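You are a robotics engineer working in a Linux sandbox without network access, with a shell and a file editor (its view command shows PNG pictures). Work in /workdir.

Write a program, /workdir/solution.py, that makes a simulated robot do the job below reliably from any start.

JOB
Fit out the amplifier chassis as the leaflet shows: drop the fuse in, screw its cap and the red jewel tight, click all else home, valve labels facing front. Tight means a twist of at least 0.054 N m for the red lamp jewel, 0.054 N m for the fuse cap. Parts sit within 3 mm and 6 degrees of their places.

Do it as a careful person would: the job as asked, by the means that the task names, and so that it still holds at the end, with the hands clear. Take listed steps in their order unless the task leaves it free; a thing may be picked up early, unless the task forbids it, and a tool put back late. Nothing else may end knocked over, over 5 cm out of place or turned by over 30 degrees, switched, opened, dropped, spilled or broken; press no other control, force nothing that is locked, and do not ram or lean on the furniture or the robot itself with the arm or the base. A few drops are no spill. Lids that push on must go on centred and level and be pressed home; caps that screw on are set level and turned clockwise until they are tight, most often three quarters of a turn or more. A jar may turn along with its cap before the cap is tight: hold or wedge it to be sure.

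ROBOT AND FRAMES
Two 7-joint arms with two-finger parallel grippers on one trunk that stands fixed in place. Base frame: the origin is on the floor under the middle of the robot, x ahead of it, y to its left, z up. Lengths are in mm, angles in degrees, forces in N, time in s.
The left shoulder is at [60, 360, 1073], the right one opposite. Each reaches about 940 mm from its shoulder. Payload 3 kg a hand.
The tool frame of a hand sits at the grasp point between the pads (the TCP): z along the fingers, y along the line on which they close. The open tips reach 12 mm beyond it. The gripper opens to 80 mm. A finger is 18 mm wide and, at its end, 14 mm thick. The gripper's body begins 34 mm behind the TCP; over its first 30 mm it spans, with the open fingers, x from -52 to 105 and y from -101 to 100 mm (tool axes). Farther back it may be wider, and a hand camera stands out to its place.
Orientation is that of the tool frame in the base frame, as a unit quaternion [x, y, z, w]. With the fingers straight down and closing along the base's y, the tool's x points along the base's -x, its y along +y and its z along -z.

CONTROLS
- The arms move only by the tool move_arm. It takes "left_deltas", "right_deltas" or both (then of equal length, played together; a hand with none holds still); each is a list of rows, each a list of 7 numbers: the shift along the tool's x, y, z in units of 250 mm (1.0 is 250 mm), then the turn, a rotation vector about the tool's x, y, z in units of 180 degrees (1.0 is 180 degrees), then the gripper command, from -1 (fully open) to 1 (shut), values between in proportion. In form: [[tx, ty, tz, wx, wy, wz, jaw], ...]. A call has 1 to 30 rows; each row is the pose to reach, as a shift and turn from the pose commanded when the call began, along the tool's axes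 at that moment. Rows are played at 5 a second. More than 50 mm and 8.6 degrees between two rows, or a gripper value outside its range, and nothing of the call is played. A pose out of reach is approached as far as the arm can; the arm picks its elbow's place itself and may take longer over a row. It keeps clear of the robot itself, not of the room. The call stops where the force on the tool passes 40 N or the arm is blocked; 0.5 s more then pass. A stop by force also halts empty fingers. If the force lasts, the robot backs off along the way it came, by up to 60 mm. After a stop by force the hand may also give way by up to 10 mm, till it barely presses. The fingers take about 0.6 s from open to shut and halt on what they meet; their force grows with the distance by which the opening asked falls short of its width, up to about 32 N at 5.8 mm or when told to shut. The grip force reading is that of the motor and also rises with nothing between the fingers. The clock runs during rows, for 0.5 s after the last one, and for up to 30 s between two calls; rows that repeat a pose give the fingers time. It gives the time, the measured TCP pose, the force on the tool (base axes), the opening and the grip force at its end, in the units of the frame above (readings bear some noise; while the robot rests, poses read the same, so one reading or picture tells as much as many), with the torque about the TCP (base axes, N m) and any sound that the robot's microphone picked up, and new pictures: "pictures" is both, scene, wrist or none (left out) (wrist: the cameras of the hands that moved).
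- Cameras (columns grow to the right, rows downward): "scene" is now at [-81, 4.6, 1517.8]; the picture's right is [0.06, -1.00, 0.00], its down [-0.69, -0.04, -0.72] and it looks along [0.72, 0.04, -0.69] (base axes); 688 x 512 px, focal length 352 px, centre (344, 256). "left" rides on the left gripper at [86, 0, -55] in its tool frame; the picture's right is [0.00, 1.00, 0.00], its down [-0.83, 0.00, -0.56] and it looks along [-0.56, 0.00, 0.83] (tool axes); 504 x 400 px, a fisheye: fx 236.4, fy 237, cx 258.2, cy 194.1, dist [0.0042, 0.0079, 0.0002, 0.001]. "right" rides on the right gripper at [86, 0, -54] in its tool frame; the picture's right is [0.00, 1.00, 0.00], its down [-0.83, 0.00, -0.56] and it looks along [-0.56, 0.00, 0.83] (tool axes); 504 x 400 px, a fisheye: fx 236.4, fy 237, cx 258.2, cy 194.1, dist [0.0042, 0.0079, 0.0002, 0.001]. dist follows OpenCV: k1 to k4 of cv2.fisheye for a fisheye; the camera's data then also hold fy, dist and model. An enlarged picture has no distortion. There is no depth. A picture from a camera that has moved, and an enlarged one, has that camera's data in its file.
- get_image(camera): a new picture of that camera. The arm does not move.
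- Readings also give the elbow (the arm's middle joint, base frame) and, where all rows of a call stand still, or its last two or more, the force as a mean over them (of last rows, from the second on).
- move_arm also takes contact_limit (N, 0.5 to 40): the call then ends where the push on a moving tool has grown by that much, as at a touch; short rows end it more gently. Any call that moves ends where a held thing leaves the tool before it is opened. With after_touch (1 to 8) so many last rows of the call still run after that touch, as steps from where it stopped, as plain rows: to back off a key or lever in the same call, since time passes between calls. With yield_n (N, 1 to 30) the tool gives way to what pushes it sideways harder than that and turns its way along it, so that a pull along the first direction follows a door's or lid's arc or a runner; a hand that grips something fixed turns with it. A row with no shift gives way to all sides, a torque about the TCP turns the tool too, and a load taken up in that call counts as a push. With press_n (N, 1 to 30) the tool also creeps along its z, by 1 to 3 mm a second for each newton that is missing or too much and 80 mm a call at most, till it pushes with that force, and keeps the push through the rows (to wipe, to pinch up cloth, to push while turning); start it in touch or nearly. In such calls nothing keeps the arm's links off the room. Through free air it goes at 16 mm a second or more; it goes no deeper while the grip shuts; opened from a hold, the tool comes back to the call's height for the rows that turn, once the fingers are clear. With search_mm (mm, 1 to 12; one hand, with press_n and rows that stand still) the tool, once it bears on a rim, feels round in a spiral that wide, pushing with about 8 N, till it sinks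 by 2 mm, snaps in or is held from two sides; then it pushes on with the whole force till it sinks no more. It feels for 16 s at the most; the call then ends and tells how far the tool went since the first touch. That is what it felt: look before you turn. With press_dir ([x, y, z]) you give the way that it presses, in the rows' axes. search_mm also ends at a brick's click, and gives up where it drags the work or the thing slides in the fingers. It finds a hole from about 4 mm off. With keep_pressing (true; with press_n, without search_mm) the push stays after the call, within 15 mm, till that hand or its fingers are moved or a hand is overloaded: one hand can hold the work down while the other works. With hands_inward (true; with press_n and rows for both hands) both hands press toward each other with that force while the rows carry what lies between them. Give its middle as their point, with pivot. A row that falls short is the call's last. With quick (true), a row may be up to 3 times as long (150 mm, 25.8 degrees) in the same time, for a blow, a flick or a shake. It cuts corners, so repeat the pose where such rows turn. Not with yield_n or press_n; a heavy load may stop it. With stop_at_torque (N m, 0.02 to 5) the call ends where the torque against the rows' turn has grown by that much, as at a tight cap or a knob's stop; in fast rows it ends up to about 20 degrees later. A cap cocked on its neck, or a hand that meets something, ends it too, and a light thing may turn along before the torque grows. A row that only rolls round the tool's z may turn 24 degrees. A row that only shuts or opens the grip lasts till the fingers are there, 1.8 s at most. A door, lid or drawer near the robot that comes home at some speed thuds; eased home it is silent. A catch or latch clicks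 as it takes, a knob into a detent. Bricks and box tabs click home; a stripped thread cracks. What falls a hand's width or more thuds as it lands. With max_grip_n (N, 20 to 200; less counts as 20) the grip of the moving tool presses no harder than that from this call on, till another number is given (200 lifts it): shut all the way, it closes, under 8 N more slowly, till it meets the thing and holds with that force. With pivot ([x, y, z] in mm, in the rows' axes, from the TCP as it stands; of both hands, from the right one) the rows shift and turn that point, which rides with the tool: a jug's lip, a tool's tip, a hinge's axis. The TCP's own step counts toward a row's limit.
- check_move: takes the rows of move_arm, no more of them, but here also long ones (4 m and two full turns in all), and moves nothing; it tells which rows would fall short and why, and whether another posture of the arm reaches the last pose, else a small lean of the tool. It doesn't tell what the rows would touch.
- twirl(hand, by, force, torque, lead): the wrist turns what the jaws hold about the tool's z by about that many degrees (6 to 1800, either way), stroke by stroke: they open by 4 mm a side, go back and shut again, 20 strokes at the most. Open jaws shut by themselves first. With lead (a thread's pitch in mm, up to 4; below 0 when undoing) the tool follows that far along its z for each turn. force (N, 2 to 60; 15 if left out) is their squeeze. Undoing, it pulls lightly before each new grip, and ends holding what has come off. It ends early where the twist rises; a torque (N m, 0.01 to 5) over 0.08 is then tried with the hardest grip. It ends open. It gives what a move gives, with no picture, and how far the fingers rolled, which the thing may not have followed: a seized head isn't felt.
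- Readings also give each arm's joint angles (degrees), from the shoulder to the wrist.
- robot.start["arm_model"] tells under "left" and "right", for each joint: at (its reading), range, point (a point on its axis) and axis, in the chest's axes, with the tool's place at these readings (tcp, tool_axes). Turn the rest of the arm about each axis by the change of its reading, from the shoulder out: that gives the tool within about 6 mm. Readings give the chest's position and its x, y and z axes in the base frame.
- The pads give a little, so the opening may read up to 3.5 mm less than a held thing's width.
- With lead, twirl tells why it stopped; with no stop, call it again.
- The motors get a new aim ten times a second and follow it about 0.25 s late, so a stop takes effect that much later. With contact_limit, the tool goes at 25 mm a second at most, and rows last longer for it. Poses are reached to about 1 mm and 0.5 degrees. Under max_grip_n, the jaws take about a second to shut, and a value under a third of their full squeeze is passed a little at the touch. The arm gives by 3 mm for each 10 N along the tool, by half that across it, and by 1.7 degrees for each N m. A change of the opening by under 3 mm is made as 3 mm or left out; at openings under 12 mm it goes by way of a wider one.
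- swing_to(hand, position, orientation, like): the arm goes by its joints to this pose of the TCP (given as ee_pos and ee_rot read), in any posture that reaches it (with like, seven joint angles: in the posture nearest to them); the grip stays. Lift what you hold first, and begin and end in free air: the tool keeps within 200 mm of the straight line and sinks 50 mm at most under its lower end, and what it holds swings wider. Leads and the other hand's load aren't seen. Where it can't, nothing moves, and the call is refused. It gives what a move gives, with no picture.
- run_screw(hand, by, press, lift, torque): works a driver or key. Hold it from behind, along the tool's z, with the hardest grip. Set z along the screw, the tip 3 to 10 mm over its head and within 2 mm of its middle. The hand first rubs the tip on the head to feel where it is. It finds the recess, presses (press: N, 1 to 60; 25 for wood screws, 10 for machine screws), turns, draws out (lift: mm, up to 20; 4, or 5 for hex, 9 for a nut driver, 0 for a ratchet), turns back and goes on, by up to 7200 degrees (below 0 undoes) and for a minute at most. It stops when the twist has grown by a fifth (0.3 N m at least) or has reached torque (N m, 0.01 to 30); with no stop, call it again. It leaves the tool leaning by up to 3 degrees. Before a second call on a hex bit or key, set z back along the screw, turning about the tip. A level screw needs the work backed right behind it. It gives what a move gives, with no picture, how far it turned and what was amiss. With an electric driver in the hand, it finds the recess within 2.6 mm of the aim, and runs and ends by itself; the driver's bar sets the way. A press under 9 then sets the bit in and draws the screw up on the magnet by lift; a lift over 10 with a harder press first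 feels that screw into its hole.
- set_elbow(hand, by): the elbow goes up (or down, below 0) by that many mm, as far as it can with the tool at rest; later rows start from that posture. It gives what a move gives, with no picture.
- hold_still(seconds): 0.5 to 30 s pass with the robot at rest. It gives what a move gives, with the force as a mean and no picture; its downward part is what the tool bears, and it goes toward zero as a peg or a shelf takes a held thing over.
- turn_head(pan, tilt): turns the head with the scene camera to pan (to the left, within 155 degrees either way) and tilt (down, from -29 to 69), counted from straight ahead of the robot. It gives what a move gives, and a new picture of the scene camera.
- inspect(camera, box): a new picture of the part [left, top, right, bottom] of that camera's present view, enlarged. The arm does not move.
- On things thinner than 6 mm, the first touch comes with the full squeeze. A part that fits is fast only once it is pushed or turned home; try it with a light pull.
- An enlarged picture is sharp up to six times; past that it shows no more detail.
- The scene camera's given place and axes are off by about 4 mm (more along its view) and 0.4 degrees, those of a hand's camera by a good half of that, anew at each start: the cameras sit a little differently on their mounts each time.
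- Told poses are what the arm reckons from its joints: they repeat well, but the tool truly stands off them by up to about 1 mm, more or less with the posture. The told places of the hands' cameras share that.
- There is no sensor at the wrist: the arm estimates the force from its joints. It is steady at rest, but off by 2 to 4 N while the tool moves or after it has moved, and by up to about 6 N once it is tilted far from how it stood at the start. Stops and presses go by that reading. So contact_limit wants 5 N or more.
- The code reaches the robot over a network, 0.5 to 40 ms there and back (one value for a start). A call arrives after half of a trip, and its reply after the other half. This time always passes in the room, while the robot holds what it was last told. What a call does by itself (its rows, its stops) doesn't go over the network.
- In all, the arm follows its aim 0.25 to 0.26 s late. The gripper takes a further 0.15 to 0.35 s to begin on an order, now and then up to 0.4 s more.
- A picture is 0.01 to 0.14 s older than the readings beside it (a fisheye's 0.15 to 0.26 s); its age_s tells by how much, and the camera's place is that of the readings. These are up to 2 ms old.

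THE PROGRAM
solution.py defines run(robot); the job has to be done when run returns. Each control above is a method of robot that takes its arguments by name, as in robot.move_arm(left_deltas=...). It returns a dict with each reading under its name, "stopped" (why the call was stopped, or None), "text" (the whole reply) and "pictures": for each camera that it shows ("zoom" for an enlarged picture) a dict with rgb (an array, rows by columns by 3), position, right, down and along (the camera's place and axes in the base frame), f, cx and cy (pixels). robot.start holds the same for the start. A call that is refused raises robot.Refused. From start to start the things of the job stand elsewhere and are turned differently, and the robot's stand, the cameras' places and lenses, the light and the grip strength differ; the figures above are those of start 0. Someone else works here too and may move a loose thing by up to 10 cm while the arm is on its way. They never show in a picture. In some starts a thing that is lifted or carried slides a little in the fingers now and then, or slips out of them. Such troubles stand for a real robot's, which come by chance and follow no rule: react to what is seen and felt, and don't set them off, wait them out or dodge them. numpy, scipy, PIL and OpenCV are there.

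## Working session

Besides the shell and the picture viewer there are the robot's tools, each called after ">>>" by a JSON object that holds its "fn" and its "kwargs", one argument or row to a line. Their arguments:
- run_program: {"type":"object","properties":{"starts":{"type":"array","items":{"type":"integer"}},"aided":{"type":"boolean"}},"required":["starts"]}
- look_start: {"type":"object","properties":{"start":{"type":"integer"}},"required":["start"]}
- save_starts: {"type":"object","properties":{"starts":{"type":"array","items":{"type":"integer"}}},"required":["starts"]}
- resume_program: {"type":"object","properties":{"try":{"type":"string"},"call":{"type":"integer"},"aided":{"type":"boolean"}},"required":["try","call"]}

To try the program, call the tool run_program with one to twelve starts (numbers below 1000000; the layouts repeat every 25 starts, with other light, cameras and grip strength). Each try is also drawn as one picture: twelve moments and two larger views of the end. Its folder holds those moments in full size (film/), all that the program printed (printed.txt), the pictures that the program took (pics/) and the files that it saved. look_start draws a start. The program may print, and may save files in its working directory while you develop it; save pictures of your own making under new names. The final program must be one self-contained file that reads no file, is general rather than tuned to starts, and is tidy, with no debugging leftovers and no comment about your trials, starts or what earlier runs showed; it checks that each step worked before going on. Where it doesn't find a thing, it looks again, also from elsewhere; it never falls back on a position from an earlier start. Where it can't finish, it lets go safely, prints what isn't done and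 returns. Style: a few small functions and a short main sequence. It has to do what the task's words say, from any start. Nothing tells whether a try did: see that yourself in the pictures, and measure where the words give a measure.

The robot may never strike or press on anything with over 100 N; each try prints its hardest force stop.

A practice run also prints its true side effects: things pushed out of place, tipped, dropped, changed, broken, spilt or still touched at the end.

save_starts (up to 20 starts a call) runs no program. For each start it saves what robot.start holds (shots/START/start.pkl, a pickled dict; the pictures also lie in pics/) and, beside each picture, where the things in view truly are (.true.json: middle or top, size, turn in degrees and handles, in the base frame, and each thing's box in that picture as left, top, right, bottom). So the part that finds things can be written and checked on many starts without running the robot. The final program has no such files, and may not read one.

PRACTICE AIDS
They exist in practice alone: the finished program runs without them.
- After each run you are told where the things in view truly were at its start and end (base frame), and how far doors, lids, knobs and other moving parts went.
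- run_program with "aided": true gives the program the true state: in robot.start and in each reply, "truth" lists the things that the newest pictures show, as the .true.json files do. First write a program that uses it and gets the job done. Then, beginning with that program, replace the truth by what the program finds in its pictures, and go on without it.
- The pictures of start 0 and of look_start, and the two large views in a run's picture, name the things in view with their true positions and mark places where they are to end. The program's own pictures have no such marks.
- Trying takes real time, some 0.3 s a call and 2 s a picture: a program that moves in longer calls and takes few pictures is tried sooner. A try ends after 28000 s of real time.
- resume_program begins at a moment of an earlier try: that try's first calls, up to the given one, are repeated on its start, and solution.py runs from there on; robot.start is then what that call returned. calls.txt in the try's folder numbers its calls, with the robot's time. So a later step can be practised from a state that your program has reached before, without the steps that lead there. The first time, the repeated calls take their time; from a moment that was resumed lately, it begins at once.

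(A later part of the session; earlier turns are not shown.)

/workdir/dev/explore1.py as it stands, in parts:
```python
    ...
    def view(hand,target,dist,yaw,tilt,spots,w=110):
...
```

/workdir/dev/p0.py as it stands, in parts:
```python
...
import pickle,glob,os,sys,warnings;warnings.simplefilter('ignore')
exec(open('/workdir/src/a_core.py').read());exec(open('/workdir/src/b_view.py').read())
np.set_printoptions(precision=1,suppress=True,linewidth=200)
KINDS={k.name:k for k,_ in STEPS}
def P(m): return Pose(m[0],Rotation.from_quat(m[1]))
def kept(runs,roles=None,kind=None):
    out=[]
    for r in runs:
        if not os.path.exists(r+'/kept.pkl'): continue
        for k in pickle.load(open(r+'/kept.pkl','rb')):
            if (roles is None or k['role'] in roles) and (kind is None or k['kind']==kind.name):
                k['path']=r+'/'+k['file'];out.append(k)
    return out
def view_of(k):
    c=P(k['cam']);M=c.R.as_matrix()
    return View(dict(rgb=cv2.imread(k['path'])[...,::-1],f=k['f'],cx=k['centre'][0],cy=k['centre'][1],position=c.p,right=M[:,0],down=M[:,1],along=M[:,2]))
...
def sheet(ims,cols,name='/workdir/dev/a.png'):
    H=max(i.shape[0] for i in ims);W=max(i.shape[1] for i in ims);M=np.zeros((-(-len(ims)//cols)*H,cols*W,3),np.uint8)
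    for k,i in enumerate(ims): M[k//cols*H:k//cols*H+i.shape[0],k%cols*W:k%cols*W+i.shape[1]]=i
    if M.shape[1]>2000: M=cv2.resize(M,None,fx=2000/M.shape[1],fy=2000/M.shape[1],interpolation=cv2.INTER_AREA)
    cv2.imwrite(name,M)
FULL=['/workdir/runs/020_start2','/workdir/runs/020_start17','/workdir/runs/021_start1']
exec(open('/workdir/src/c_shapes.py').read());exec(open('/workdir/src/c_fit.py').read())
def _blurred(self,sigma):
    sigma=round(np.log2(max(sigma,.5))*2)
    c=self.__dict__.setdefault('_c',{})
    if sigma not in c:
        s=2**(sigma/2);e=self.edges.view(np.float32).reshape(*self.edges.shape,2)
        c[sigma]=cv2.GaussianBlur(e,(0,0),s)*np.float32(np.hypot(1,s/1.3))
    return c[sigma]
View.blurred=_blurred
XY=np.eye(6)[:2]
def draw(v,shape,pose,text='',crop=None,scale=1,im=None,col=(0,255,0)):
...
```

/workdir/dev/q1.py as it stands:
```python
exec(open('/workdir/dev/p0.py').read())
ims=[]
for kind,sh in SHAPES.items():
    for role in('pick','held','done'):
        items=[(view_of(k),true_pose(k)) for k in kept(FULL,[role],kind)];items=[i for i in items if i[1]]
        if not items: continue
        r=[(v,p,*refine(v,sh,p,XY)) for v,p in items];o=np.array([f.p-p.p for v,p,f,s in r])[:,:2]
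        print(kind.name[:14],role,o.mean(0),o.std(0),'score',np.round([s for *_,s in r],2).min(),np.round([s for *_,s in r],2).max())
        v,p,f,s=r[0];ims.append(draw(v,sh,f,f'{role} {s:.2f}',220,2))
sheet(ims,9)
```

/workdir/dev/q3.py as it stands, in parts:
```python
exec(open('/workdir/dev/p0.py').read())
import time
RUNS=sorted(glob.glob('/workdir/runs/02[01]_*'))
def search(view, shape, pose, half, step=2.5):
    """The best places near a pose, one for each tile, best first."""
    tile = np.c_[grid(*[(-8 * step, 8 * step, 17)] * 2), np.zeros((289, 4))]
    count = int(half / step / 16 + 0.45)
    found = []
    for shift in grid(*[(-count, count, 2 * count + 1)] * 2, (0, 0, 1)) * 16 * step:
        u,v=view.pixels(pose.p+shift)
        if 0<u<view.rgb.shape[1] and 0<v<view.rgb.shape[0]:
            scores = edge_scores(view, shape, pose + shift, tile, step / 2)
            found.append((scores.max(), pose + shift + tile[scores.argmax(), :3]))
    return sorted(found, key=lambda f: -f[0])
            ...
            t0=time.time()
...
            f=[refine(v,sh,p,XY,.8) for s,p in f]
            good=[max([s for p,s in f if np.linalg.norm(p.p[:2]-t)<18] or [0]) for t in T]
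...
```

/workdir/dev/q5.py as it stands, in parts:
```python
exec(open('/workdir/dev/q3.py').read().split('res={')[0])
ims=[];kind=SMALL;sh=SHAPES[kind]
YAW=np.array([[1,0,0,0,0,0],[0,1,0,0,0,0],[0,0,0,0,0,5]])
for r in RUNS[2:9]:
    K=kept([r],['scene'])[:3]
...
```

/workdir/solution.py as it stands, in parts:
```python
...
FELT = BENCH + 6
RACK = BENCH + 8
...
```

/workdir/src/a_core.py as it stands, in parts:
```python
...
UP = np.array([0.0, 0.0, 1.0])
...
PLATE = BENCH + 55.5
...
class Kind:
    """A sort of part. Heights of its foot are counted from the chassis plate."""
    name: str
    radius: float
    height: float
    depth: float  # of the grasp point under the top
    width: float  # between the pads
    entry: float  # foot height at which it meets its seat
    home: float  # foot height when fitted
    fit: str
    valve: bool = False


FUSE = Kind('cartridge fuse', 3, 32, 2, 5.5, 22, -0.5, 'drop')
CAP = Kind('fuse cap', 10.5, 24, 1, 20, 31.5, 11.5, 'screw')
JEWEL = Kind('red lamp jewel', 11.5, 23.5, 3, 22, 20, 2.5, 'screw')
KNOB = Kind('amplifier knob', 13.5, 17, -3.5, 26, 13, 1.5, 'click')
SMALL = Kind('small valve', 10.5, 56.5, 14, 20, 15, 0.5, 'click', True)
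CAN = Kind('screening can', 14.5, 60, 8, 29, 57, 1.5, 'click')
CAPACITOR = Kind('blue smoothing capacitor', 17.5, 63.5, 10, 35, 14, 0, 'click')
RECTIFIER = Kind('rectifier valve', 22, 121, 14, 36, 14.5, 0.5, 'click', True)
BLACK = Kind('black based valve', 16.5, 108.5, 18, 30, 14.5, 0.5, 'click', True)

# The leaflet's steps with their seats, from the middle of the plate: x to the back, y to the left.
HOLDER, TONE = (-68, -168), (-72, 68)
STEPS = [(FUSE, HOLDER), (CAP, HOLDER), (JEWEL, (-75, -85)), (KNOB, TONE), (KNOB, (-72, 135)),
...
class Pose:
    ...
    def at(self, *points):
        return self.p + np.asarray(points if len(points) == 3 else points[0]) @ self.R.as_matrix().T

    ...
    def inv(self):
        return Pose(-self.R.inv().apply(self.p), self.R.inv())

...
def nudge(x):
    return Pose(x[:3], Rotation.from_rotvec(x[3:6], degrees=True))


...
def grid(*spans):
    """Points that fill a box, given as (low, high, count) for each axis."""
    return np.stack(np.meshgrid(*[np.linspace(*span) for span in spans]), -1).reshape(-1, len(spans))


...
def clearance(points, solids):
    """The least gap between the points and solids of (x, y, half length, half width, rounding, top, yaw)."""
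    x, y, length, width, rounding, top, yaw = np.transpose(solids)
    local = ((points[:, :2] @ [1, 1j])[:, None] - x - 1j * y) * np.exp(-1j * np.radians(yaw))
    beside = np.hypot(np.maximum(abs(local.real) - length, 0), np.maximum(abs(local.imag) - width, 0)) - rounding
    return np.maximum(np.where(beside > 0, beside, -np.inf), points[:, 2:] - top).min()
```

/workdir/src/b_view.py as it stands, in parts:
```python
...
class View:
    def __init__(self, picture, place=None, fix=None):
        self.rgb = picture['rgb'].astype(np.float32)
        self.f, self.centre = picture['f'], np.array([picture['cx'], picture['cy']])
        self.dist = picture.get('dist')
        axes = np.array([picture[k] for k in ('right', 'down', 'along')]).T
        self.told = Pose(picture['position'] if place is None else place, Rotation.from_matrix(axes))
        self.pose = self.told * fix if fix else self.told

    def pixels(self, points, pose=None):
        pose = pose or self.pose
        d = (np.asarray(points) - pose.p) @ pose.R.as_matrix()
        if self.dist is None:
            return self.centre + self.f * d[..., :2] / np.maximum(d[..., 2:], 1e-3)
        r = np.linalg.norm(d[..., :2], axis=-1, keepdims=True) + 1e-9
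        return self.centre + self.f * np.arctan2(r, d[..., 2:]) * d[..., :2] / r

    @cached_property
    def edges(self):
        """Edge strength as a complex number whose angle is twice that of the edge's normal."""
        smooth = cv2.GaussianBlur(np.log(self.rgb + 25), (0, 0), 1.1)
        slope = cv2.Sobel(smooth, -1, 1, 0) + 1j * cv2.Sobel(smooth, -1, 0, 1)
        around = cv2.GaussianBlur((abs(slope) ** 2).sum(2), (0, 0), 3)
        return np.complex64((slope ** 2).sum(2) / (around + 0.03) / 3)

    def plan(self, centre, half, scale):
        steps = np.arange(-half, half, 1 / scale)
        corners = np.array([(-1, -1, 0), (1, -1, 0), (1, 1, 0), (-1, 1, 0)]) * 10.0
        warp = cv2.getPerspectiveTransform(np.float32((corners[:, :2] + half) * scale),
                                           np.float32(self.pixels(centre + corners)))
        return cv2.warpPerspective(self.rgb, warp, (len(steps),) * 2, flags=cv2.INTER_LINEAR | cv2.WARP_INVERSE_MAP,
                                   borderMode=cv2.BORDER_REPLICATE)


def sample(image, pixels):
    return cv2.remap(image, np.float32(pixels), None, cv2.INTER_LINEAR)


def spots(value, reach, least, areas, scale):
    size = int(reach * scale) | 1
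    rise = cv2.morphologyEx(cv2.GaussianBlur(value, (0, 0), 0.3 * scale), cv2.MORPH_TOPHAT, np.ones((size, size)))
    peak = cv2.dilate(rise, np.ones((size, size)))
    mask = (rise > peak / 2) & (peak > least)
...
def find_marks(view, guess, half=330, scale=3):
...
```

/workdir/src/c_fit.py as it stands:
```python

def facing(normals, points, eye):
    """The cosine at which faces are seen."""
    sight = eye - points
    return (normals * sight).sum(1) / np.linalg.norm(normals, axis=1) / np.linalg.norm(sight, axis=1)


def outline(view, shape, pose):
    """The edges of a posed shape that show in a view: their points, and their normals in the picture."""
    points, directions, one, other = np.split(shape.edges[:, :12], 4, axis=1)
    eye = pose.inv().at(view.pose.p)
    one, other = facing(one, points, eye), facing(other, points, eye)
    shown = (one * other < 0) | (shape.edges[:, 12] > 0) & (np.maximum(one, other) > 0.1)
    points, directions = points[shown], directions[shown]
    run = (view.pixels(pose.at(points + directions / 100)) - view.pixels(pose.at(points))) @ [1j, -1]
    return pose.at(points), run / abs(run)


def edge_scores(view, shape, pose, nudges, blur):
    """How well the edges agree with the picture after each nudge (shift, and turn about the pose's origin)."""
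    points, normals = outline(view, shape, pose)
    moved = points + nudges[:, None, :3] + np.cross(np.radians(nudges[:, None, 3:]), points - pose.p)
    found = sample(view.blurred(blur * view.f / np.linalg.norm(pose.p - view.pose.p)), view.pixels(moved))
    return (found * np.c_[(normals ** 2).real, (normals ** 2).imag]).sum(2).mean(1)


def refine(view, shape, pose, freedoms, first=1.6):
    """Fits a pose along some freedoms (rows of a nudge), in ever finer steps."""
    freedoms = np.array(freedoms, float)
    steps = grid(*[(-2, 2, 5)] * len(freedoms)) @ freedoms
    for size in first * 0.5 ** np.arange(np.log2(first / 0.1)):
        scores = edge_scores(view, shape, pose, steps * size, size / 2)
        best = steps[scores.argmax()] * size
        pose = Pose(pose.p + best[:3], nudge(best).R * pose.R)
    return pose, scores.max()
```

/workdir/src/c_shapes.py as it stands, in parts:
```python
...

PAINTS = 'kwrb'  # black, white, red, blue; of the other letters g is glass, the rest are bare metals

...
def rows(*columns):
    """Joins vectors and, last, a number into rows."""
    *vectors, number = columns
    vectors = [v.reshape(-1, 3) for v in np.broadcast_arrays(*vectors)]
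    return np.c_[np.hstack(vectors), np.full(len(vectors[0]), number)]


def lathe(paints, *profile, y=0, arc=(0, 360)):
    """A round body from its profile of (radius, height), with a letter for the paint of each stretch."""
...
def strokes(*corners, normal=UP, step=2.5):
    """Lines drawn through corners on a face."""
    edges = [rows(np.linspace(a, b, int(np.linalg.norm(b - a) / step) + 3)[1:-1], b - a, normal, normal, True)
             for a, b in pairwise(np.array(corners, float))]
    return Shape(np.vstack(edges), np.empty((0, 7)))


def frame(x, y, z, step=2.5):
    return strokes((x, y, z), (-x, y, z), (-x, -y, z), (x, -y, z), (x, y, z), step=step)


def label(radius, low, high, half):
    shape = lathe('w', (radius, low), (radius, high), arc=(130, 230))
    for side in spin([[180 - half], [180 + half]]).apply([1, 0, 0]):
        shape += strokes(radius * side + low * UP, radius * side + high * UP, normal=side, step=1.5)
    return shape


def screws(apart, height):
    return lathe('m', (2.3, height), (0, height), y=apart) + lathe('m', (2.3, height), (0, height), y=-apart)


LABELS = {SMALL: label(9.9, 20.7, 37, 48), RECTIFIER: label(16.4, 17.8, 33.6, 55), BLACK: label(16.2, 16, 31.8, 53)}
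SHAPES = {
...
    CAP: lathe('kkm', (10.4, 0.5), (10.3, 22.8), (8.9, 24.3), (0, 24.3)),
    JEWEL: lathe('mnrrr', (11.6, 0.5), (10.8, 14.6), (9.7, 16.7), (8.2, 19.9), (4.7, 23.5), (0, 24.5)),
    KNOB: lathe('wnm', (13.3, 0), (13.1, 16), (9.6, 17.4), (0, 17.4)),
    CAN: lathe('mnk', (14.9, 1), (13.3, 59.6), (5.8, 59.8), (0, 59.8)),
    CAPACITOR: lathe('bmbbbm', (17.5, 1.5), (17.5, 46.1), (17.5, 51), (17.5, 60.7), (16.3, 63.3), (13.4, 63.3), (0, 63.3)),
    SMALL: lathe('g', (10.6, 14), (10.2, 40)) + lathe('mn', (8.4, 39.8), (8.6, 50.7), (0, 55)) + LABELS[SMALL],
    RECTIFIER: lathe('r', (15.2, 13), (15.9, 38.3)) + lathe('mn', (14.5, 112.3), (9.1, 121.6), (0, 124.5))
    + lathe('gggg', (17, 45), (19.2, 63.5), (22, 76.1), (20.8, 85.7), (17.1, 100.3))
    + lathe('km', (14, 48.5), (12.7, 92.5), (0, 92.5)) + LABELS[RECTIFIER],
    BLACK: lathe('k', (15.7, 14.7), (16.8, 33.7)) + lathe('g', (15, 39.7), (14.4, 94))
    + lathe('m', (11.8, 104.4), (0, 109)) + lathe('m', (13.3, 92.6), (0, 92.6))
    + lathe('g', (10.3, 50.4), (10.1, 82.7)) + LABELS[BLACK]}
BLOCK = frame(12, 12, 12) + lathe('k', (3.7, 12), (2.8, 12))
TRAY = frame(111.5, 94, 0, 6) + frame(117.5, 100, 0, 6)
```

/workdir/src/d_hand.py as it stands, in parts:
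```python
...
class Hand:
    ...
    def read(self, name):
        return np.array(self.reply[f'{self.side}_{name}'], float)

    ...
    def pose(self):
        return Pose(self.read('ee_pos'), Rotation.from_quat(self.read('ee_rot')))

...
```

View /workdir/dev/a.png

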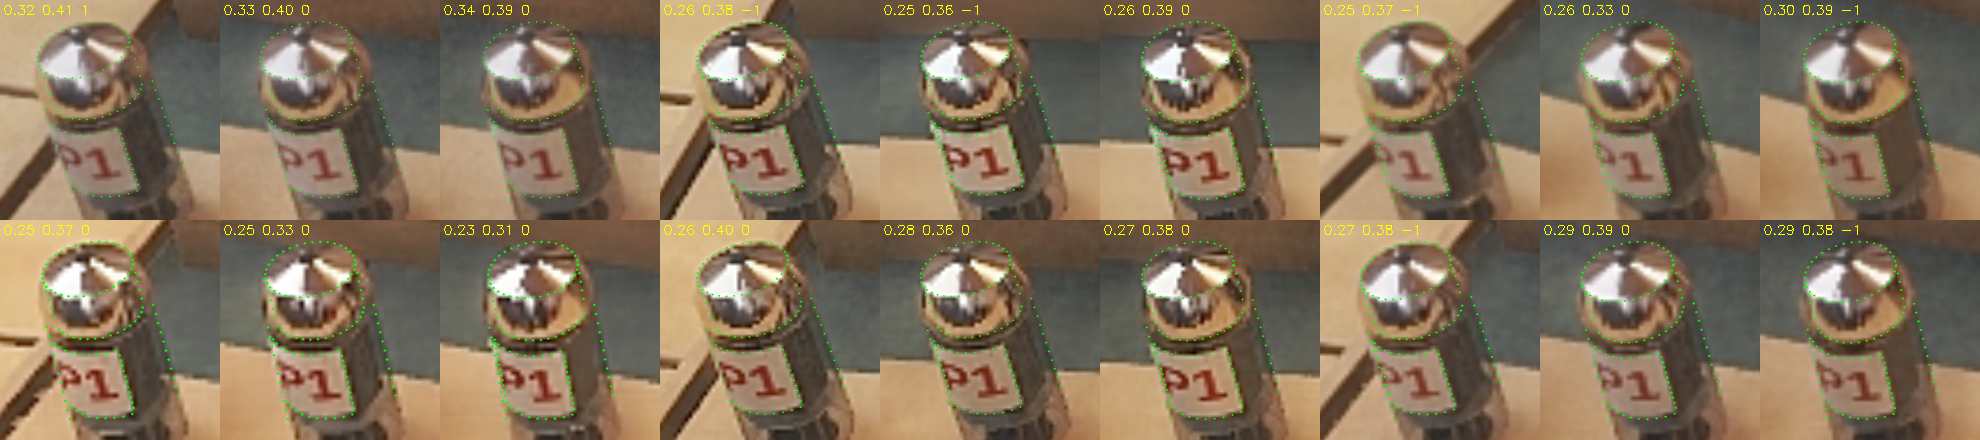

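```bash
cd /workdir; python3 - <<'EOF'
s=open('/workdir/src/c_shapes.py').read()
s=s.replace("PAINTS = 'kwrb'  # black, white, red, blue; of the other letters g is glass, the rest are bare metals","PAINTS = 'krb'  # black, red, blue; g is glass, and any other letter a bare surface")
s=s.replace("""    shape = lathe('w', (radius, low), (radius, high), arc=(130, 230))
""","""    shape = lathe('m', (radius, low), (radius, high), arc=(130, 230))
    shape.patches = rows(grid((-radius, -radius, 1), (-4, 4, 3), (low + 6, high - 6, 2)), [-1, 0, 0], PAINTS.index('r'))
""")
s=s.replace("lathe('kkm', (10.4","lathe('knm', (10.4").replace("(10.3, 22.8), (8.9, 24.3), (0, 24.3))","(10.3, 22.8), (8.9, 24.3), (0, 24.3))")
s=s.replace("lathe('wnm', (13.3","lathe('mnm', (13.3")
s=s.replace("lathe('g', (10.6, 14), (10.2, 40)) + lathe('mn', (8.4, 39.8), (8.6, 50.7), (0, 55))","lathe('ggg', (10.6, 14), (10.4, 47), (8.6, 52), (3, 55)) + lathe('mn', (8.4, 39.8), (8.6, 50.5), (8.5, 50.7))")
s=s.replace("lathe('r', (15.2, 13)","lathe('m', (15.2, 13)").replace("lathe('km', (14, 48.5)","lathe('nm', (14, 48.5)").replace("lathe('k', (15.7, 14.7)","lathe('m', (15.7, 14.7)")
s=s.replace("lathe('k', (3.7, 12), (2.8, 12))","lathe('m', (3.7, 12), (3.6, 12))").replace("CAN: lathe('mnk'","CAN: lathe('mnm'")
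open('/workdir/src/c_shapes.py','w').write(s)
s=open('/workdir/src/b_view.py').read()
a=s.index("    @cached_property\n    def edges");b=s.index("    def plan(")
s=s[:a]+'''    @cached_property
    def edges(self):
        """Edge strength as a vector whose angle is twice that of the edge's normal."""
        smooth = cv2.GaussianBlur(np.log(self.rgb + 25), (0, 0), 1.1)
        slope = cv2.Sobel(smooth, -1, 1, 0) + 1j * cv2.Sobel(smooth, -1, 0, 1)
        around = cv2.GaussianBlur((abs(slope) ** 2).sum(2), (0, 0), 3)
        strength = (slope ** 2).sum(2) / (around + 0.03) / 3
        return np.float32(np.dstack([strength.real, strength.imag]))

    def blurred(self, sigma):
        sigma = 2 ** (round(np.log2(max(sigma, 0.5)) * 2) / 2)
        if sigma not in self.blurs:
            self.blurs[sigma] = cv2.GaussianBlur(self.edges, (0, 0), sigma) * float(np.hypot(1, sigma / 1.3))
        return self.blurs[sigma]

    def scale(self, point):
        return self.f / np.linalg.norm(point - self.pose.p)

    @cached_property
    def paints(self):
        """How black, red and blue the picture is, from 0 to 1."""
        red, green, blue = cv2.split(np.log(cv2.GaussianBlur(self.rgb, (0, 0), 1) + 10))
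        return np.clip(np.dstack([(4.7 - red) / 0.3, (red - green - 0.5) / 0.2, (blue - red) / 0.2]), 0, 1)

'''+s[b:]
s=s.replace("        self.pose = self.told * fix if fix else self.told\n","        self.pose = self.told * fix if fix else self.told\n        self.blurs = {}\n")
open('/workdir/src/b_view.py','w').write(s)
s=open('/workdir/src/c_fit.py').read()
s=s.replace("view.blurred(blur * view.f / np.linalg.norm(pose.p - view.pose.p))","view.blurred(blur * view.scale(pose.p))")
s+='''

def paint_score(view, shape, pose):
    """How much of a shape's paint shows where it should."""
    points, normals, paints = np.split(shape.patches, [3, 6], axis=1)
    shown = facing(normals, points, pose.inv().at(view.pose.p)) > 0.15
    if not shown.any():
        return 1.0 if len(shown) == 0 else 0.4
    near = cv2.dilate(view.paints, np.ones((int(5 * view.scale(pose.p)),) * 2))
    return np.take_along_axis(sample(near, view.pixels(pose.at(points[shown]))[None])[0], np.int32(paints[shown]), 1).mean()
'''
open('/workdir/src/c_fit.py','w').write(s)
s=open('/workdir/dev/p0.py').read()
a=s.index("def _blurred");b=s.index("XY=np.eye")
open('/workdir/dev/p0.py','w').write(s[:a]+s[b:])
s=open('/workdir/dev/q3.py').read()
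s=s.replace("f=[refine(v,sh,p,XY,.8) for s,p in f]","f=[refine(v,sh,p,YAW if valve else XY,.8) for s,p in f];f=[(p,s*(.5+.5*paint_score(v,sh,p))) for p,s in f]").replace("res={k","YAW=np.array([[1,0,0,0,0,0],[0,1,0,0,0,0],[0,0,0,0,0,5]])\nres={k")
open('/workdir/dev/q3.py','w').write(s)
EOF
python3 dev/q3.py; python3 dev/q1.py | grep -E "small|fuse"
```

```text
cartridge  0.63/0.22 0.70/0.23 0.64/0.21blue 0.69/0.21 0.67/0.23blue 0.64/0.22 0.71/0.20 0.67/0.21blue 0.65/0.21blue 0.64/0.20blue 0.67/0.21blue
fuse cap 0.58/0.32red  0.64/0.32red  0.56/0.31red  0.66/0.34red  0.63/0.34red  0.58/0.32red  0.61/0.32red  0.62/0.36red  0.58/0.31blue 0.54/0.35red  0.62/0.31red 
red lamp j 0.42/0.22ampl 0.45/0.22ampl 0.42/0.20ampl 0.45/0.27 0.43/0.19ampl 0.43/0.23ampl 0.43/0.21ampl 0.43/0.19blue 0.42/0.21ampl 0.44/0.19blue 0.40/0.20blue
amplifier  0.69/0.32blue 0.67/0.33blue 0.54/0.29blue 0.56/0.37scre 0.61/0.31blue 0.66/0.34blue 0.64/0.34blue 0.62/0.34blue 0.66/0.32blue 0.61/0.33blue 0.67/0.28blue
screening  0.54/0.22 0.59/0.25blue 0.58/0.23blue 0.59/0.28 0.58/0.26blue 0.55/0.26 0.60/0.26blue 0.58/0.25blue 0.56/0.22blue 0.60/0.25blue 0.59/0.23blue
blue smoot 0.47/0.17blue 0.49/0.13 0.50/0.16blue 0.49/0.14 0.46/0.12 0.47/0.14 0.50/0.11 0.46/0.12 0.48/0.16blue 0.46/0.12scre 0.50/0.11
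small valv 0.18/0.23rect 0.23/0.22rect 0.19/0.21rect 0.22/0.18blac 0.16/0.20rect 0.20/0.25rect 0.24/0.16 0.18/0.14 0.19/0.18rect 0.15/0.16 0.23/0.17rect
rectifier  0.36/0.14blac 0.40/0.16blac 0.34/0.15blac 0.38/0.18blac 0.30/0.11blac 0.36/0.14blac 0.40/0.18blac 0.35/0.13blac 0.36/0.16blac 0.26/0.12blac 0.41/0.17blac
black base 0.32/0.30rect 0.40/0.32rect 0.35/0.26rect 0.39/0.30rect 0.29/0.22rect 0.33/0.30rect 0.39/0.32rect 0.29/0.26rect 0.33/0.27rect 0.25/0.20rect 0.39/0.29rect
0.8304004669189453
cartridge fuse pick [0.2 0.2] [0.7 0.5] score 0.49 0.52
cartridge fuse held [0.5 0.1] [0.7 0.3] score 0.49 0.57
cartridge fuse done [0.5 0.5] [0.4 0.2] score 0.4 0.44
fuse cap pick [0.1 0.5] [0.2 0.3] score 0.57 0.64
fuse cap held [0.1 0.3] [0.1 0.4] score 0.37 0.45
fuse cap done [ 0.3 -0.1] [0.3 0.4] score 0.37 0.5
small valve pick [-0.1  0.6] [0.5 0.4] score 0.36 0.44
small valve held [0.4 0.3] [0.5 0.5] score 0.32 0.47
small valve done [-0.2  0.5] [0.2 0.4] score 0.33 0.37
```

```bash
cd /workdir; python3 - <<'EOF'
s=open('/workdir/src/c_shapes.py').read()
s=s.replace("lathe('knm', (10.4","lathe('kkm', (10.4")
s=s.replace("lathe('ggg', (10.6, 14), (10.4, 47), (8.6, 52), (3, 55)) + lathe('mn', (8.4, 39.8), (8.6, 50.5), (8.5, 50.7))","lathe('g', (10.6, 14), (10.2, 40)) + lathe('mn', (8.4, 39.8), (8.6, 50.7), (0, 55))")
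open('/workdir/src/c_shapes.py','w').write(s)
s=open('/workdir/src/b_view.py').read()
a=s.index("    @cached_property\n    def paints");b=s.index("    def plan(")
s=s[:a]+'''    def paints(self, reach):
        """How much black, red and blue there is within some pixels, from 0 to 1."""
        size = 2 * int(reach) + 1
        if size not in self.spreads:
            red, green, blue = cv2.split(np.log(cv2.GaussianBlur(self.rgb, (0, 0), 0.8) + 10))
            amounts = np.dstack([(4.7 - red) / 0.3, (red - green - 0.45) / 0.2, (blue - red) / 0.2])
            self.spreads[size] = cv2.dilate(np.clip(amounts, 0, 1), np.ones((size, size)))
        return self.spreads[size]

'''+s[b:]
s=s.replace("self.blurs = {}","self.blurs, self.spreads = {}, {}")
open('/workdir/src/b_view.py','w').write(s)
open('/workdir/src/c_fit.py','w').write('''

def facing(normals, points, eye):
    """The cosine at which faces are seen."""
    sight = eye - points
    return (normals * sight).sum(1) / np.linalg.norm(normals, axis=1) / np.linalg.norm(sight, axis=1)


def outline(view, shape, pose):
    """The edges of a posed shape that show in a view: their points, and their normals in the picture."""
    points, directions, one, other = np.split(shape.edges[:, :12], 4, axis=1)
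    eye = pose.inv().at(view.pose.p)
    one, other = facing(one, points, eye), facing(other, points, eye)
    shown = (one * other < 0) | (shape.edges[:, 12] > 0) & (np.maximum(one, other) > 0.1)
    points, directions = points[shown], directions[shown]
    run = (view.pixels(pose.at(points + directions / 100)) - view.pixels(pose.at(points))) @ [1j, -1]
    return pose.at(points), run / abs(run)


def agreement(view, shape, pose, nudges, blur):
    """How well a shape's edges and paints agree with the picture after each of some nudges of its pose."""
    def pixels(points):
        return view.pixels(points + nudges[:, None, :3] + np.cross(np.radians(nudges[:, None, 3:]), points - pose.p))

    points, normals = outline(view, shape, pose)
    edges = sample(view.blurred(blur * view.scale(pose.p)), pixels(points))
    scores = (edges * np.c_[(normals ** 2).real, (normals ** 2).imag]).sum(2).mean(1)
    points, normals, paints = np.split(shape.patches, [3, 6], axis=1)
    shown = facing(normals, points, pose.inv().at(view.pose.p)) > 0.15
    if not shown.any():
        return scores * (0.7 if len(shown) else 1)
    amounts = sample(view.paints(2.5 * view.scale(pose.p)), pixels(pose.at(points[shown])))
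    return scores * np.clip(0.4 + (amounts * (paints[shown] == [0, 1, 2])).sum(2).mean(1), 0, 1)


def refine(view, shape, pose, freedoms, first=1.6):
    """Fits a pose along some freedoms (rows of a nudge) in ever finer steps, and gives its score."""
    steps = grid(*[(-2, 2, 5)] * len(freedoms)) @ freedoms
    for size in first * 0.5 ** np.arange(np.log2(first / 0.1)):
        scores = agreement(view, shape, pose, steps * size, size / 2)
        best = steps[scores.argmax()] * size
        pose = Pose(pose.p + best[:3], nudge(best).R * pose.R)
    return scores.max(), pose


def search(view, shape, pose, half, step=2.5):
    """Slides a shape over its level, in tiles, and gives the best (score, pose) of each tile."""
    tile = np.c_[grid(*[(-7.5 * step, 7.5 * step, 16)] * 2), np.zeros((256, 4))]
    count = round(half / step / 16)
    found = []
    for shift in grid(*[(-count, count, 2 * count + 1)] * 2, (0, 0, 1)) * 16 * step:
        if view.shows(pose.p + shift):
            scores = agreement(view, shape, pose + shift, tile, step / 2)
            found.append((scores.max(), pose + shift + tile[scores.argmax(), :3]))
    return found
''')
s=open('/workdir/src/b_view.py').read()
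s=s.replace("    def scale(self, point):","""    def shows(self, point):
        pixel = self.pixels(point)
        return (pixel > -30).all() and (pixel < np.add(self.rgb.shape[1::-1], 30)).all()

    def scale(self, point):""")
open('/workdir/src/b_view.py','w').write(s)
s=open('/workdir/dev/q3.py').read()
a=s.index("def search");b=s.index("YAW=")
s=s[:a]+s[b:]
s=s.replace("f=search(v,sh,Pose([*c[:2],RACK if valve else FELT]),300)[:16]","f=sorted(search(v,sh,Pose([*c[:2],RACK if valve else FELT]),300),key=lambda f:-f[0])[:12]").replace(";f=[(p,s*(.5+.5*paint_score(v,sh,p))) for p,s in f]",";f=[(p,s) for s,p in f]")
open('/workdir/dev/q3.py','w').write(s)
s=open('/workdir/dev/q1.py').read()
open('/workdir/dev/q1.py','w').write(s.replace("*refine(v,sh,p,XY))","*refine(v,sh,p,XY)[::-1])"))
EOF
python3 dev/q3.py; python3 dev/q1.py | cut -c1-90
```

```text
cartridge  0.64/0.22 0.70/0.23 0.65/0.21blue 0.69/0.21 0.67/0.21blue 0.64/0.22 0.70/0.20 0.68/0.21blue 0.65/0.21blue 0.65/0.28 0.67/0.21blue
fuse cap 0.64/0.34blue 0.73/0.34blue 0.61/0.33blue 0.75/0.34scre 0.70/0.33red  0.65/0.31red  0.69/0.33ampl 0.70/0.35ampl 0.65/0.36ampl 0.59/0.38ampl 0.69/0.32scre
red lamp j 0.42/0.19 0.45/0.20 0.42/0.23 0.45/0.28 0.43/0.22 0.43/0.23 0.43/0.29 0.43/0.21 0.42/0.21 0.44/0.24 0.40/0.16
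amplifier  0.69/0.31blue 0.67/0.33blue 0.54/0.29blue 0.56/0.37scre 0.61/0.31blue 0.66/0.34blue 0.64/0.34blue 0.62/0.34blue 0.66/0.32blue 0.61/0.33blue 0.67/0.28blue
screening  0.54/0.23scre 0.59/0.25blue 0.58/0.23blue 0.59/0.30 0.58/0.26blue 0.56/0.26 0.60/0.26blue 0.58/0.25blue 0.57/0.22blue 0.60/0.25blue 0.59/0.23blue
blue smoot 0.52/0.21blue 0.52/0.11 0.53/0.13blue 0.53/0.12blue 0.50/0.13blue 0.52/0.20blue 0.56/0.14 0.50/0.12blue 0.53/0.19blue 0.50/0.12blue 0.53/0.12blue
small valv 0.31/0.26rect 0.35/0.22blac 0.38/0.27rect 0.36/0.23blac 0.25/0.24rect 0.31/0.25rect 0.36/0.23rect 0.35/0.22rect 0.36/0.22blac 0.23/0.20rect 0.39/0.22rect
rectifier  0.47/0.20blac 0.46/0.19blac 0.45/0.20blac 0.45/0.21blac 0.40/0.15blac 0.44/0.20blac 0.44/0.21blac 0.44/0.19blac 0.47/0.21blac 0.42/0.17blac 0.47/0.21blac
black base 0.46/0.37rect 0.47/0.35rect 0.45/0.36rect 0.47/0.34rect 0.43/0.33rect 0.44/0.35rect 0.45/0.35rect 0.44/0.36rect 0.46/0.35rect 0.42/0.34rect 0.48/0.35rect
1.0829260349273682
cartridge fuse pick [0.2 0.2] [0.7 0.5] score 0.49 0.52
cartridge fuse held [0.5 0.1] [0.7 0.3] score 0.49 0.57
cartridge fuse done [0.5 0.5] [0.4 0.2] score 0.4 0.44
fuse cap pick [0.  0.5] [0.3 0.3] score 0.68 0.74
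fuse cap held [0.1 0.3] [0.1 0.4] score 0.44 0.55
fuse cap done [ 0.2 -0. ] [0.2 0.5] score 0.42 0.58
red lamp jewel pick [0.1 0.5] [0.3 0.4] score 0.37 0.41
red lamp jewel held [-0.1 -0.3] [0.5 0.3] score 0.33 0.38
red lamp jewel done [-0.   0.2] [0.4 0.5] score 0.41 0.51
amplifier knob pick [0.3 0.3] [0.4 0.7] score 0.55 0.86
amplifier knob held [-0.2  0.2] [0.4 0.8] score 0.39 0.47
amplifier knob done [0.  0.4] [0.3 0.7] score 0.5 0.72
screening can pick [0.2 0.2] [0.6 0.5] score 0.4 0.49
screening can held [0.2 0.6] [0.7 0.6] score 0.41 0.56
screening can done [0.1 0.5] [0.5 0.4] score 0.41 0.49
blue smoothing pick [-0.6 -0. ] [0.4 0.8] score 0.62 0.77
blue smoothing held [ 0.3 -0.3] [0.6 0.5] score 0.49 0.67
blue smoothing done [ 0.1 -0.2] [0.2 0.3] score 0.59 0.67
small valve pick [-0.1  0.6] [0.5 0.4] score 0.43 0.51
small valve held [0.4 0.3] [0.5 0.5] score 0.33 0.56
small valve done [-0.3  0.4] [0.1 0.4] score 0.37 0.43
rectifier valv pick [-0.3  0.3] [0.4 0.2] score 0.33 0.35
rectifier valv held [-0.1  0.3] [0.1 0.6] score 0.42 0.45
rectifier valv done [0.5 0.7] [0.1 0.9] score 0.3 0.31
black based va pick [-0.1  0.4] [0.5 0.5] score 0.39 0.46
black based va held [-0.2  0.4] [0.4 0.5] score 0.44 0.48
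black based va done [0.2 0.6] [0.4 0.6] score 0.38 0.5
```

```bash
cd /workdir; grep -A400 -m1 "pushed" runs/021_start1/notes.txt | cut -c1-260 | head -30; echo; grep -E "pushed|back|passed" runs/020_start2/notes.txt | cut -c1-200 | tail -12; cat > dev/q6.py <<'EOF'
exec(open('/workdir/dev/p0.py').read())
ims=[]
for r in ('021_start6','021_start12','021_start0'):
    k=kept(['/workdir/runs/'+r],['scene'])[0];v=view_of(k)
    f=find_marks(v,Pose([860,200,PLATE]))
    print(r,f and (f[0].p,f[0].yaw))
    sh=frame(105,210,0,6)+strokes((-105,210,-50),(-105,-210,-50),normal=[-1,0,0],step=6)+strokes((-45,200,0),(-45,-200,0),(-98,-200,0),(-98,200,0),(-45,200,0),step=6)
    ims.append(draw(v,sh,f[0] if f else Pose([860,200,PLATE]),scale=1.4))
sheet(ims[:2],2)
EOF
python3 dev/q6.py
```

```text
#785 pushed [-13.1 3 -1.7] [-4.2 1.6 -1.7]
#789    > move_arm stopped in row 11 (left hand): the force on the tool passed its limit at 40 N (the readings are from after the stop)
#789 real time 1742.76 cpu 15.22

#668 pushed [-25.2 -1.6 -1.8] [-8.5 -0.9 -1.4]
021_start6 (array([812.6, 215.2, 795.5]), np.float64(-0.3271937363708262))
021_start12 None
021_start0 (array([866.9, 223.5, 795.5]), np.float64(0.4980399048665945))
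```

View /workdir/dev/a.png

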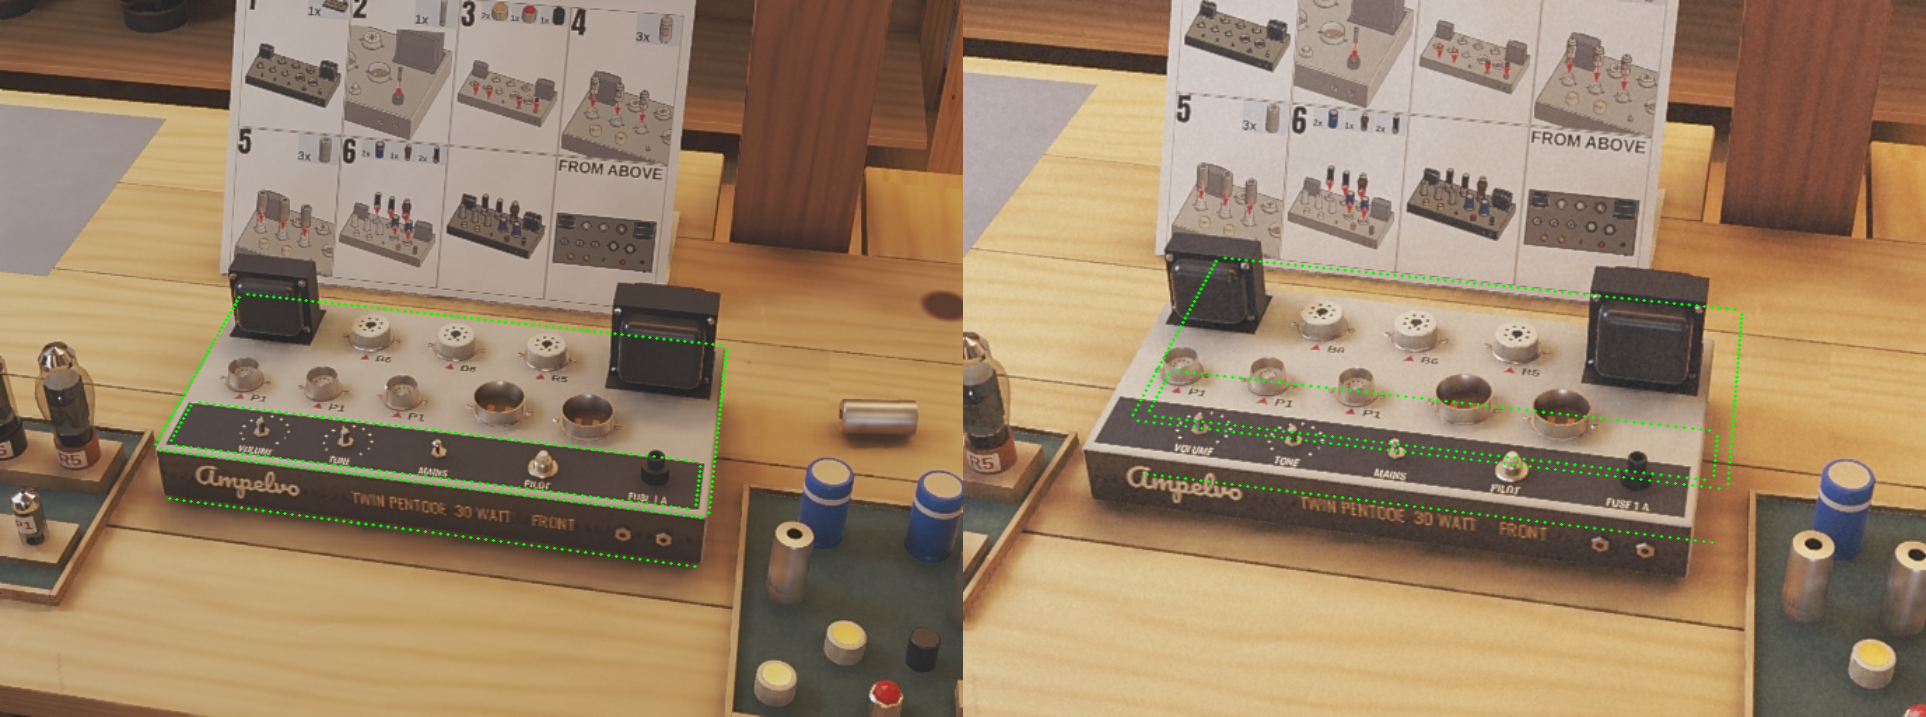

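```bash
cd /workdir; python3 - <<'EOF'
s=open('src/a_core.py').read()
a=s.index("    beside = np.hypot(np.maximum(abs(local.real)")
s=s[:a]+'''    along, across = abs(local.real) - length, abs(local.imag) - width
    beside = np.hypot(np.maximum(along, 0), np.maximum(across, 0)) + np.minimum(np.maximum(along, across), 0)
    return np.maximum(beside - rounding, points[:, 2:] - top).min()
'''
a=s.index("    fit: str\n");b=s.index("# The leaflet's steps")
s=s[:a]+'''    fit: str
    least: float  # score from which it counts as seen
    valve: bool = False


FUSE = Kind('cartridge fuse', 3, 32, 2, 5.5, 22, -0.5, 'drop', 0.36)
CAP = Kind('fuse cap', 10.5, 24, 1, 20, 31.5, 11.5, 'screw', 0.44)
JEWEL = Kind('red lamp jewel', 11.5, 23.5, 3, 22, 20, 2.5, 'screw', 0.3)
KNOB = Kind('amplifier knob', 13.5, 17, -3.5, 26, 13, 1.5, 'click', 0.41)
SMALL = Kind('small valve', 10.5, 56.5, 18, 20, 15, 0.5, 'click', 0.21, True)
CAN = Kind('screening can', 14.5, 60, 14, 29, 57, 1.5, 'click', 0.32)
CAPACITOR = Kind('blue smoothing capacitor', 17.5, 63.5, 18, 35, 14, 0, 'click', 0.33)
RECTIFIER = Kind('rectifier valve', 22, 121, 16, 36, 14.5, 0.5, 'click', 0.25, True)
BLACK = Kind('black based valve', 16.5, 108.5, 22, 30, 14.5, 0.5, 'click', 0.28, True)

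'''+s[b:]
open('src/a_core.py','w').write(s)

s=open('src/c_shapes.py').read()
a=s.index("LABELS = ")
s=s[:a]+'''BODIES = {
    FUSE: lathe('gmmn', (2.8, 12), (2.8, 25.4), (2.8, 31.3), (2.2, 31.9), (0, 31.9)),
    CAP: lathe('kkm', (10.4, 0.5), (10.3, 22.8), (8.9, 24.3), (0, 24.3)),
    JEWEL: lathe('mnrrr', (11.6, 0.5), (10.8, 14.6), (9.7, 16.7), (8.2, 19.9), (4.7, 23.5), (0, 24.5)),
    KNOB: lathe('mnm', (13.3, 0), (13.1, 16), (9.6, 17.4), (0, 17.4)),
    CAN: lathe('mnm', (14.9, 1), (13.3, 59.6), (5.8, 59.8), (0, 59.8)),
    CAPACITOR: lathe('bmbbbm', (17.5, 1.5), (17.5, 46), (17.5, 51), (17.5, 60.7), (16.3, 63.3), (13.4, 63.3), (0, 63.3)),
    SMALL: lathe('g', (10.6, 14), (10.2, 40)) + lathe('mn', (8.4, 39.8), (8.6, 50.7), (0, 55)),
    RECTIFIER: (lathe('m', (15.2, 13), (15.9, 38.3)) + lathe('nm', (14, 48.5), (12.7, 92.5), (0, 92.5))
                + lathe('gggg', (17, 45), (19.2, 63.5), (22, 76.1), (20.8, 85.7), (17.1, 100.3))
                + lathe('mn', (14.5, 112.3), (9.1, 121.6), (0, 124.5))),
    BLACK: (lathe('m', (15.7, 14.7), (16.8, 33.7)) + lathe('g', (15, 39.7), (14.4, 94))
            + lathe('g', (10.3, 50.4), (10.1, 82.7)) + lathe('m', (13.3, 92.6), (0, 92.6))
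            + lathe('m', (11.8, 104.4), (0, 109)))}
SHAPES = BODIES | {SMALL: BODIES[SMALL] + label(9.9, 20.7, 37, 48),
                   RECTIFIER: BODIES[RECTIFIER] + label(16.4, 17.8, 33.6, 55),
                   BLACK: BODIES[BLACK] + label(16.2, 16, 31.8, 53)}
SKIRT = lathe('gm', (15.3, 2), (12.6, 2.5), (12, 15.3)) + lathe('m', (12, 15.3), (11.4, 15.3)) + screws(18.4, 1.4)
OCTAL = lathe('mn', (16.1, 3), (16.1, 15), (4.5, 15)) + lathe('m', (18.3, 2.7), (18.2, 2.7)) + screws(21.9, 1.6)
SEATS = {
    FUSE: lathe('mn', (6.6, 12), (6.3, 21.6), (4.8, 21.6)) + lathe('gm', (10.5, 0), (10.5, 11.8), (10.4, 11.8)),
    JEWEL: (lathe('m', (11.3, 1.5), (11.2, 1.5)) + lathe('mn', (7, 2.2), (7.1, 8.6), (4.5, 9.2))
            + lathe('gm', (4.4, 9.2), (3, 15.7), (0, 16))),
    KNOB: lathe('ggm', (2.9, 2), (2.9, 12), (2, 13), (0, 13)),
    SMALL: SKIRT, CAN: SKIRT + SHAPES[SMALL], RECTIFIER: OCTAL, BLACK: OCTAL,
    CAPACITOR: lathe('mn', (20.5, 0.4), (19.9, 14.4), (19.2, 14.4)) + screws(23.9, 1)}
SEATS[CAP] = SEATS[FUSE] + lathe('mn', (2.8, 31), (2.2, 31.5), (0, 31.5))
BLOCK = frame(-12, 12, 12, 12) + lathe('m', (3.7, 12), (3.6, 12))
TRAY = frame(-111.5, 111.5, 94, 0, 6) + frame(-117.5, 117.5, 100, 0, 6)
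CHASSIS = frame(-105, 105, 210, 0, 6) + frame(-98, -45, 200, 0, 6)
'''
s=s.replace('''def frame(x, y, z, step=2.5):
    return strokes((x, y, z), (-x, y, z), (-x, -y, z), (x, -y, z), (x, y, z), step=step)''','''def frame(near, far, y, z, step=2.5):
    return strokes((far, y, z), (near, y, z), (near, -y, z), (far, -y, z), (far, y, z), step=step)''')
open('src/c_shapes.py','w').write(s)

s=open('src/c_fit.py').read()
a=s.index("def search(")
s=s[:a]+'''def search(view, shape, pose, tiles=(0, 0), step=2.5):
    """Slides a shape over its level, so many tiles to each side. Gives each tile's (score, pose), best first."""
    tile = np.c_[grid(*[(-7.5 * step, 7.5 * step, 16)] * 2), np.zeros((256, 4))]
    found = []
    for shift in grid(*[(-n, n, 2 * n + 1) for n in (*tiles, 0)]) * 16 * step:
        scores = agreement(view, shape, pose + shift, tile, step / 2)
        found.append((scores.max(), pose + shift + tile[scores.argmax(), :3]))
    return sorted(found, key=score_of, reverse=True)


def score_of(found):
    return found[0]


def level(turn_rate=0):
    """The freedoms of a thing that rests on a level: x, y and, at so many degrees a step, a turn."""
    return np.diag([1, 1, 0, 0, 0, turn_rate])[[0, 1, 5] if turn_rate else [0, 1]]
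'''
open('src/c_fit.py','w').write(s)
s=open('src/b_view.py').read()
a=s.index("    def shows(");b=s.index("    def scale(")
open('src/b_view.py','w').write(s[:a]+s[b:])
EOF
cat > dev/q7.py <<'EOF'
exec(open('/workdir/dev/p0.py').read())
ims=[]
for kind,sh in SEATS.items():
    r=[]
    for run in FULL:
        K=kept([run])
        for i,k in enumerate(K):
            if k['role']=='seat' and KINDS[k['kind']] is kind:
                g=P(k['guess'])+-kind.home*UP
                c=min([np.array(t['centre'][:2]) for t in K[i+1]['truth'] if t['name']==k['kind']],key=lambda c:np.linalg.norm(c-g.p[:2]))
                v=view_of(k);s,f=refine(v,sh,g,level())
                far=max(refine(v,sh,g+d,level())[0] for d in np.array([(14,0,0),(-14,0,0),(0,14,0),(0,-14,0)]))
                r.append((v,f,s,f.p[:2]-c,far))
    o=np.array([x[3] for x in r]);print(kind.name[:12],o.mean(0),o.std(0),abs(o).max(0),'score',f'{min(x[2] for x in r):.2f} {max(x[2] for x in r):.2f} off {max(x[4] for x in r):.2f}')
    for v,f,s,*_ in (r[0],r[-1]): ims.append(draw(v,sh,f,f'{s:.2f}',220,2))
sheet(ims[::2]+ims[1::2],9)
print('chassis in whole pictures / zooms')
for r in sorted(glob.glob('/workdir/runs/021_*')):
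    for k,z in zip(kept([r],['full']),kept([r],['scene'])[::3]):
        v=view_of(k);s,p=search(v,CHASSIS,Pose([850,200,PLATE]),(3,3),5)[0]
        s2,p2=refine(view_of(z),CHASSIS,p,level(.4),3.2);m=find_marks(view_of(z),p2)
        print(r[-8:],f'{s:.2f} {s2:.2f}',p.p,p2.p,f'{p2.yaw:.1f}',m and (m[0].p-p2.p,round(m[0].yaw,1)))
EOF
python3 dev/q7.py
```

```text
cartridge fu [0.3 0.6] [0.5 0.4] [0.9 1. ] score 0.52 0.57 off 0.11
red lamp jew [-0.1 -0.1] [0.2 0.1] [0.4 0.2] score 0.49 0.52 off 0.06
amplifier kn [-0.3  0.4] [0.4 0.7] [0.7 1.3] score 0.64 0.72 off 0.21
small valve [-0.7  0.3] [0.6 0.7] [1.6 1.9] score 0.36 0.40 off 0.15
screening ca [0.1 0.5] [1.  0.7] [2.8 1.3] score 0.19 0.35 off 0.16
rectifier va [-1.3  1.2] [0.2 0.6] [1.6 2. ] score 0.44 0.48 off 0.12
black based  [-0.4  1. ] [0.5 0.9] [1.2 2.2] score 0.45 0.52 off 0.11
blue smoothi [-0.7 -0.4] [0.5 0.4] [1.6 1.1] score 0.28 0.39 off 0.15
fuse cap [-0.1  1.9] [0.2 2.9] [0.3 6. ] score 0.39 0.43 off 0.11
chassis in whole pictures / zooms
1_start0 0.45 0.59 [862.5 222.5 795.5] [865.5 222.7 795.5] 0.5 (array([1.4, 0.8, 0. ]), np.float64(0.5))
1_start1 0.49 0.61 [807.5 227.5 795.5] [809.7 225.3 795.5] -0.1 (array([ 0.5, -1.4,  0. ]), np.float64(-0.1))
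1_start1 0.38 0.25 [572.5 202.5 795.5] [575.3 198.9 795.5] -0.2 (array([150.2,  34.2,   0. ]), np.float64(-2.4))
_start12 0.45 0.55 [822.5 222.5 795.5] [821.5 219.7 795.5] -0.7 (array([1.3, 1.7, 0. ]), np.float64(-0.7))
_start13 0.47 0.56 [817.5 172.5 795.5] [818.9 171.1 795.5] -0.1 (array([ 1.2, -0.6,  0. ]), np.float64(-0.1))
_start16 0.48 0.44 [867.5 157.5 795.5] [865.5 157.1 795.5] 0.2 (array([61.6,  1.5,  0. ]), np.float64(0.2))
_start18 0.46 0.63 [867.5 267.5 795.5] [869.3 264.3 795.5] 0.1 (array([0.7, 2.8, 0. ]), np.float64(0.0))
1_start3 0.48 0.59 [812.5 172.5 795.5] [814.1 170.1 795.5] 0.1 (array([ 1. , -0.3,  0. ]), np.float64(0.1))
1_start5 0.44 0.66 [927.5 162.5 795.5] [926.3 160.3 795.5] -0.3 (array([1.4, 0.6, 0. ]), np.float64(-0.2))
1_start6 0.46 0.57 [807.5 217.5 795.5] [811.7 216.3 795.5] -0.3 (array([ 0.9, -1.1,  0. ]), np.float64(-0.3))
1_start9 0.47 0.56 [812.5 172.5 795.5] [814.7 169.7 795.5] -0.2 (array([ 1. , -1.3,  0. ]), np.float64(-0.1))
```

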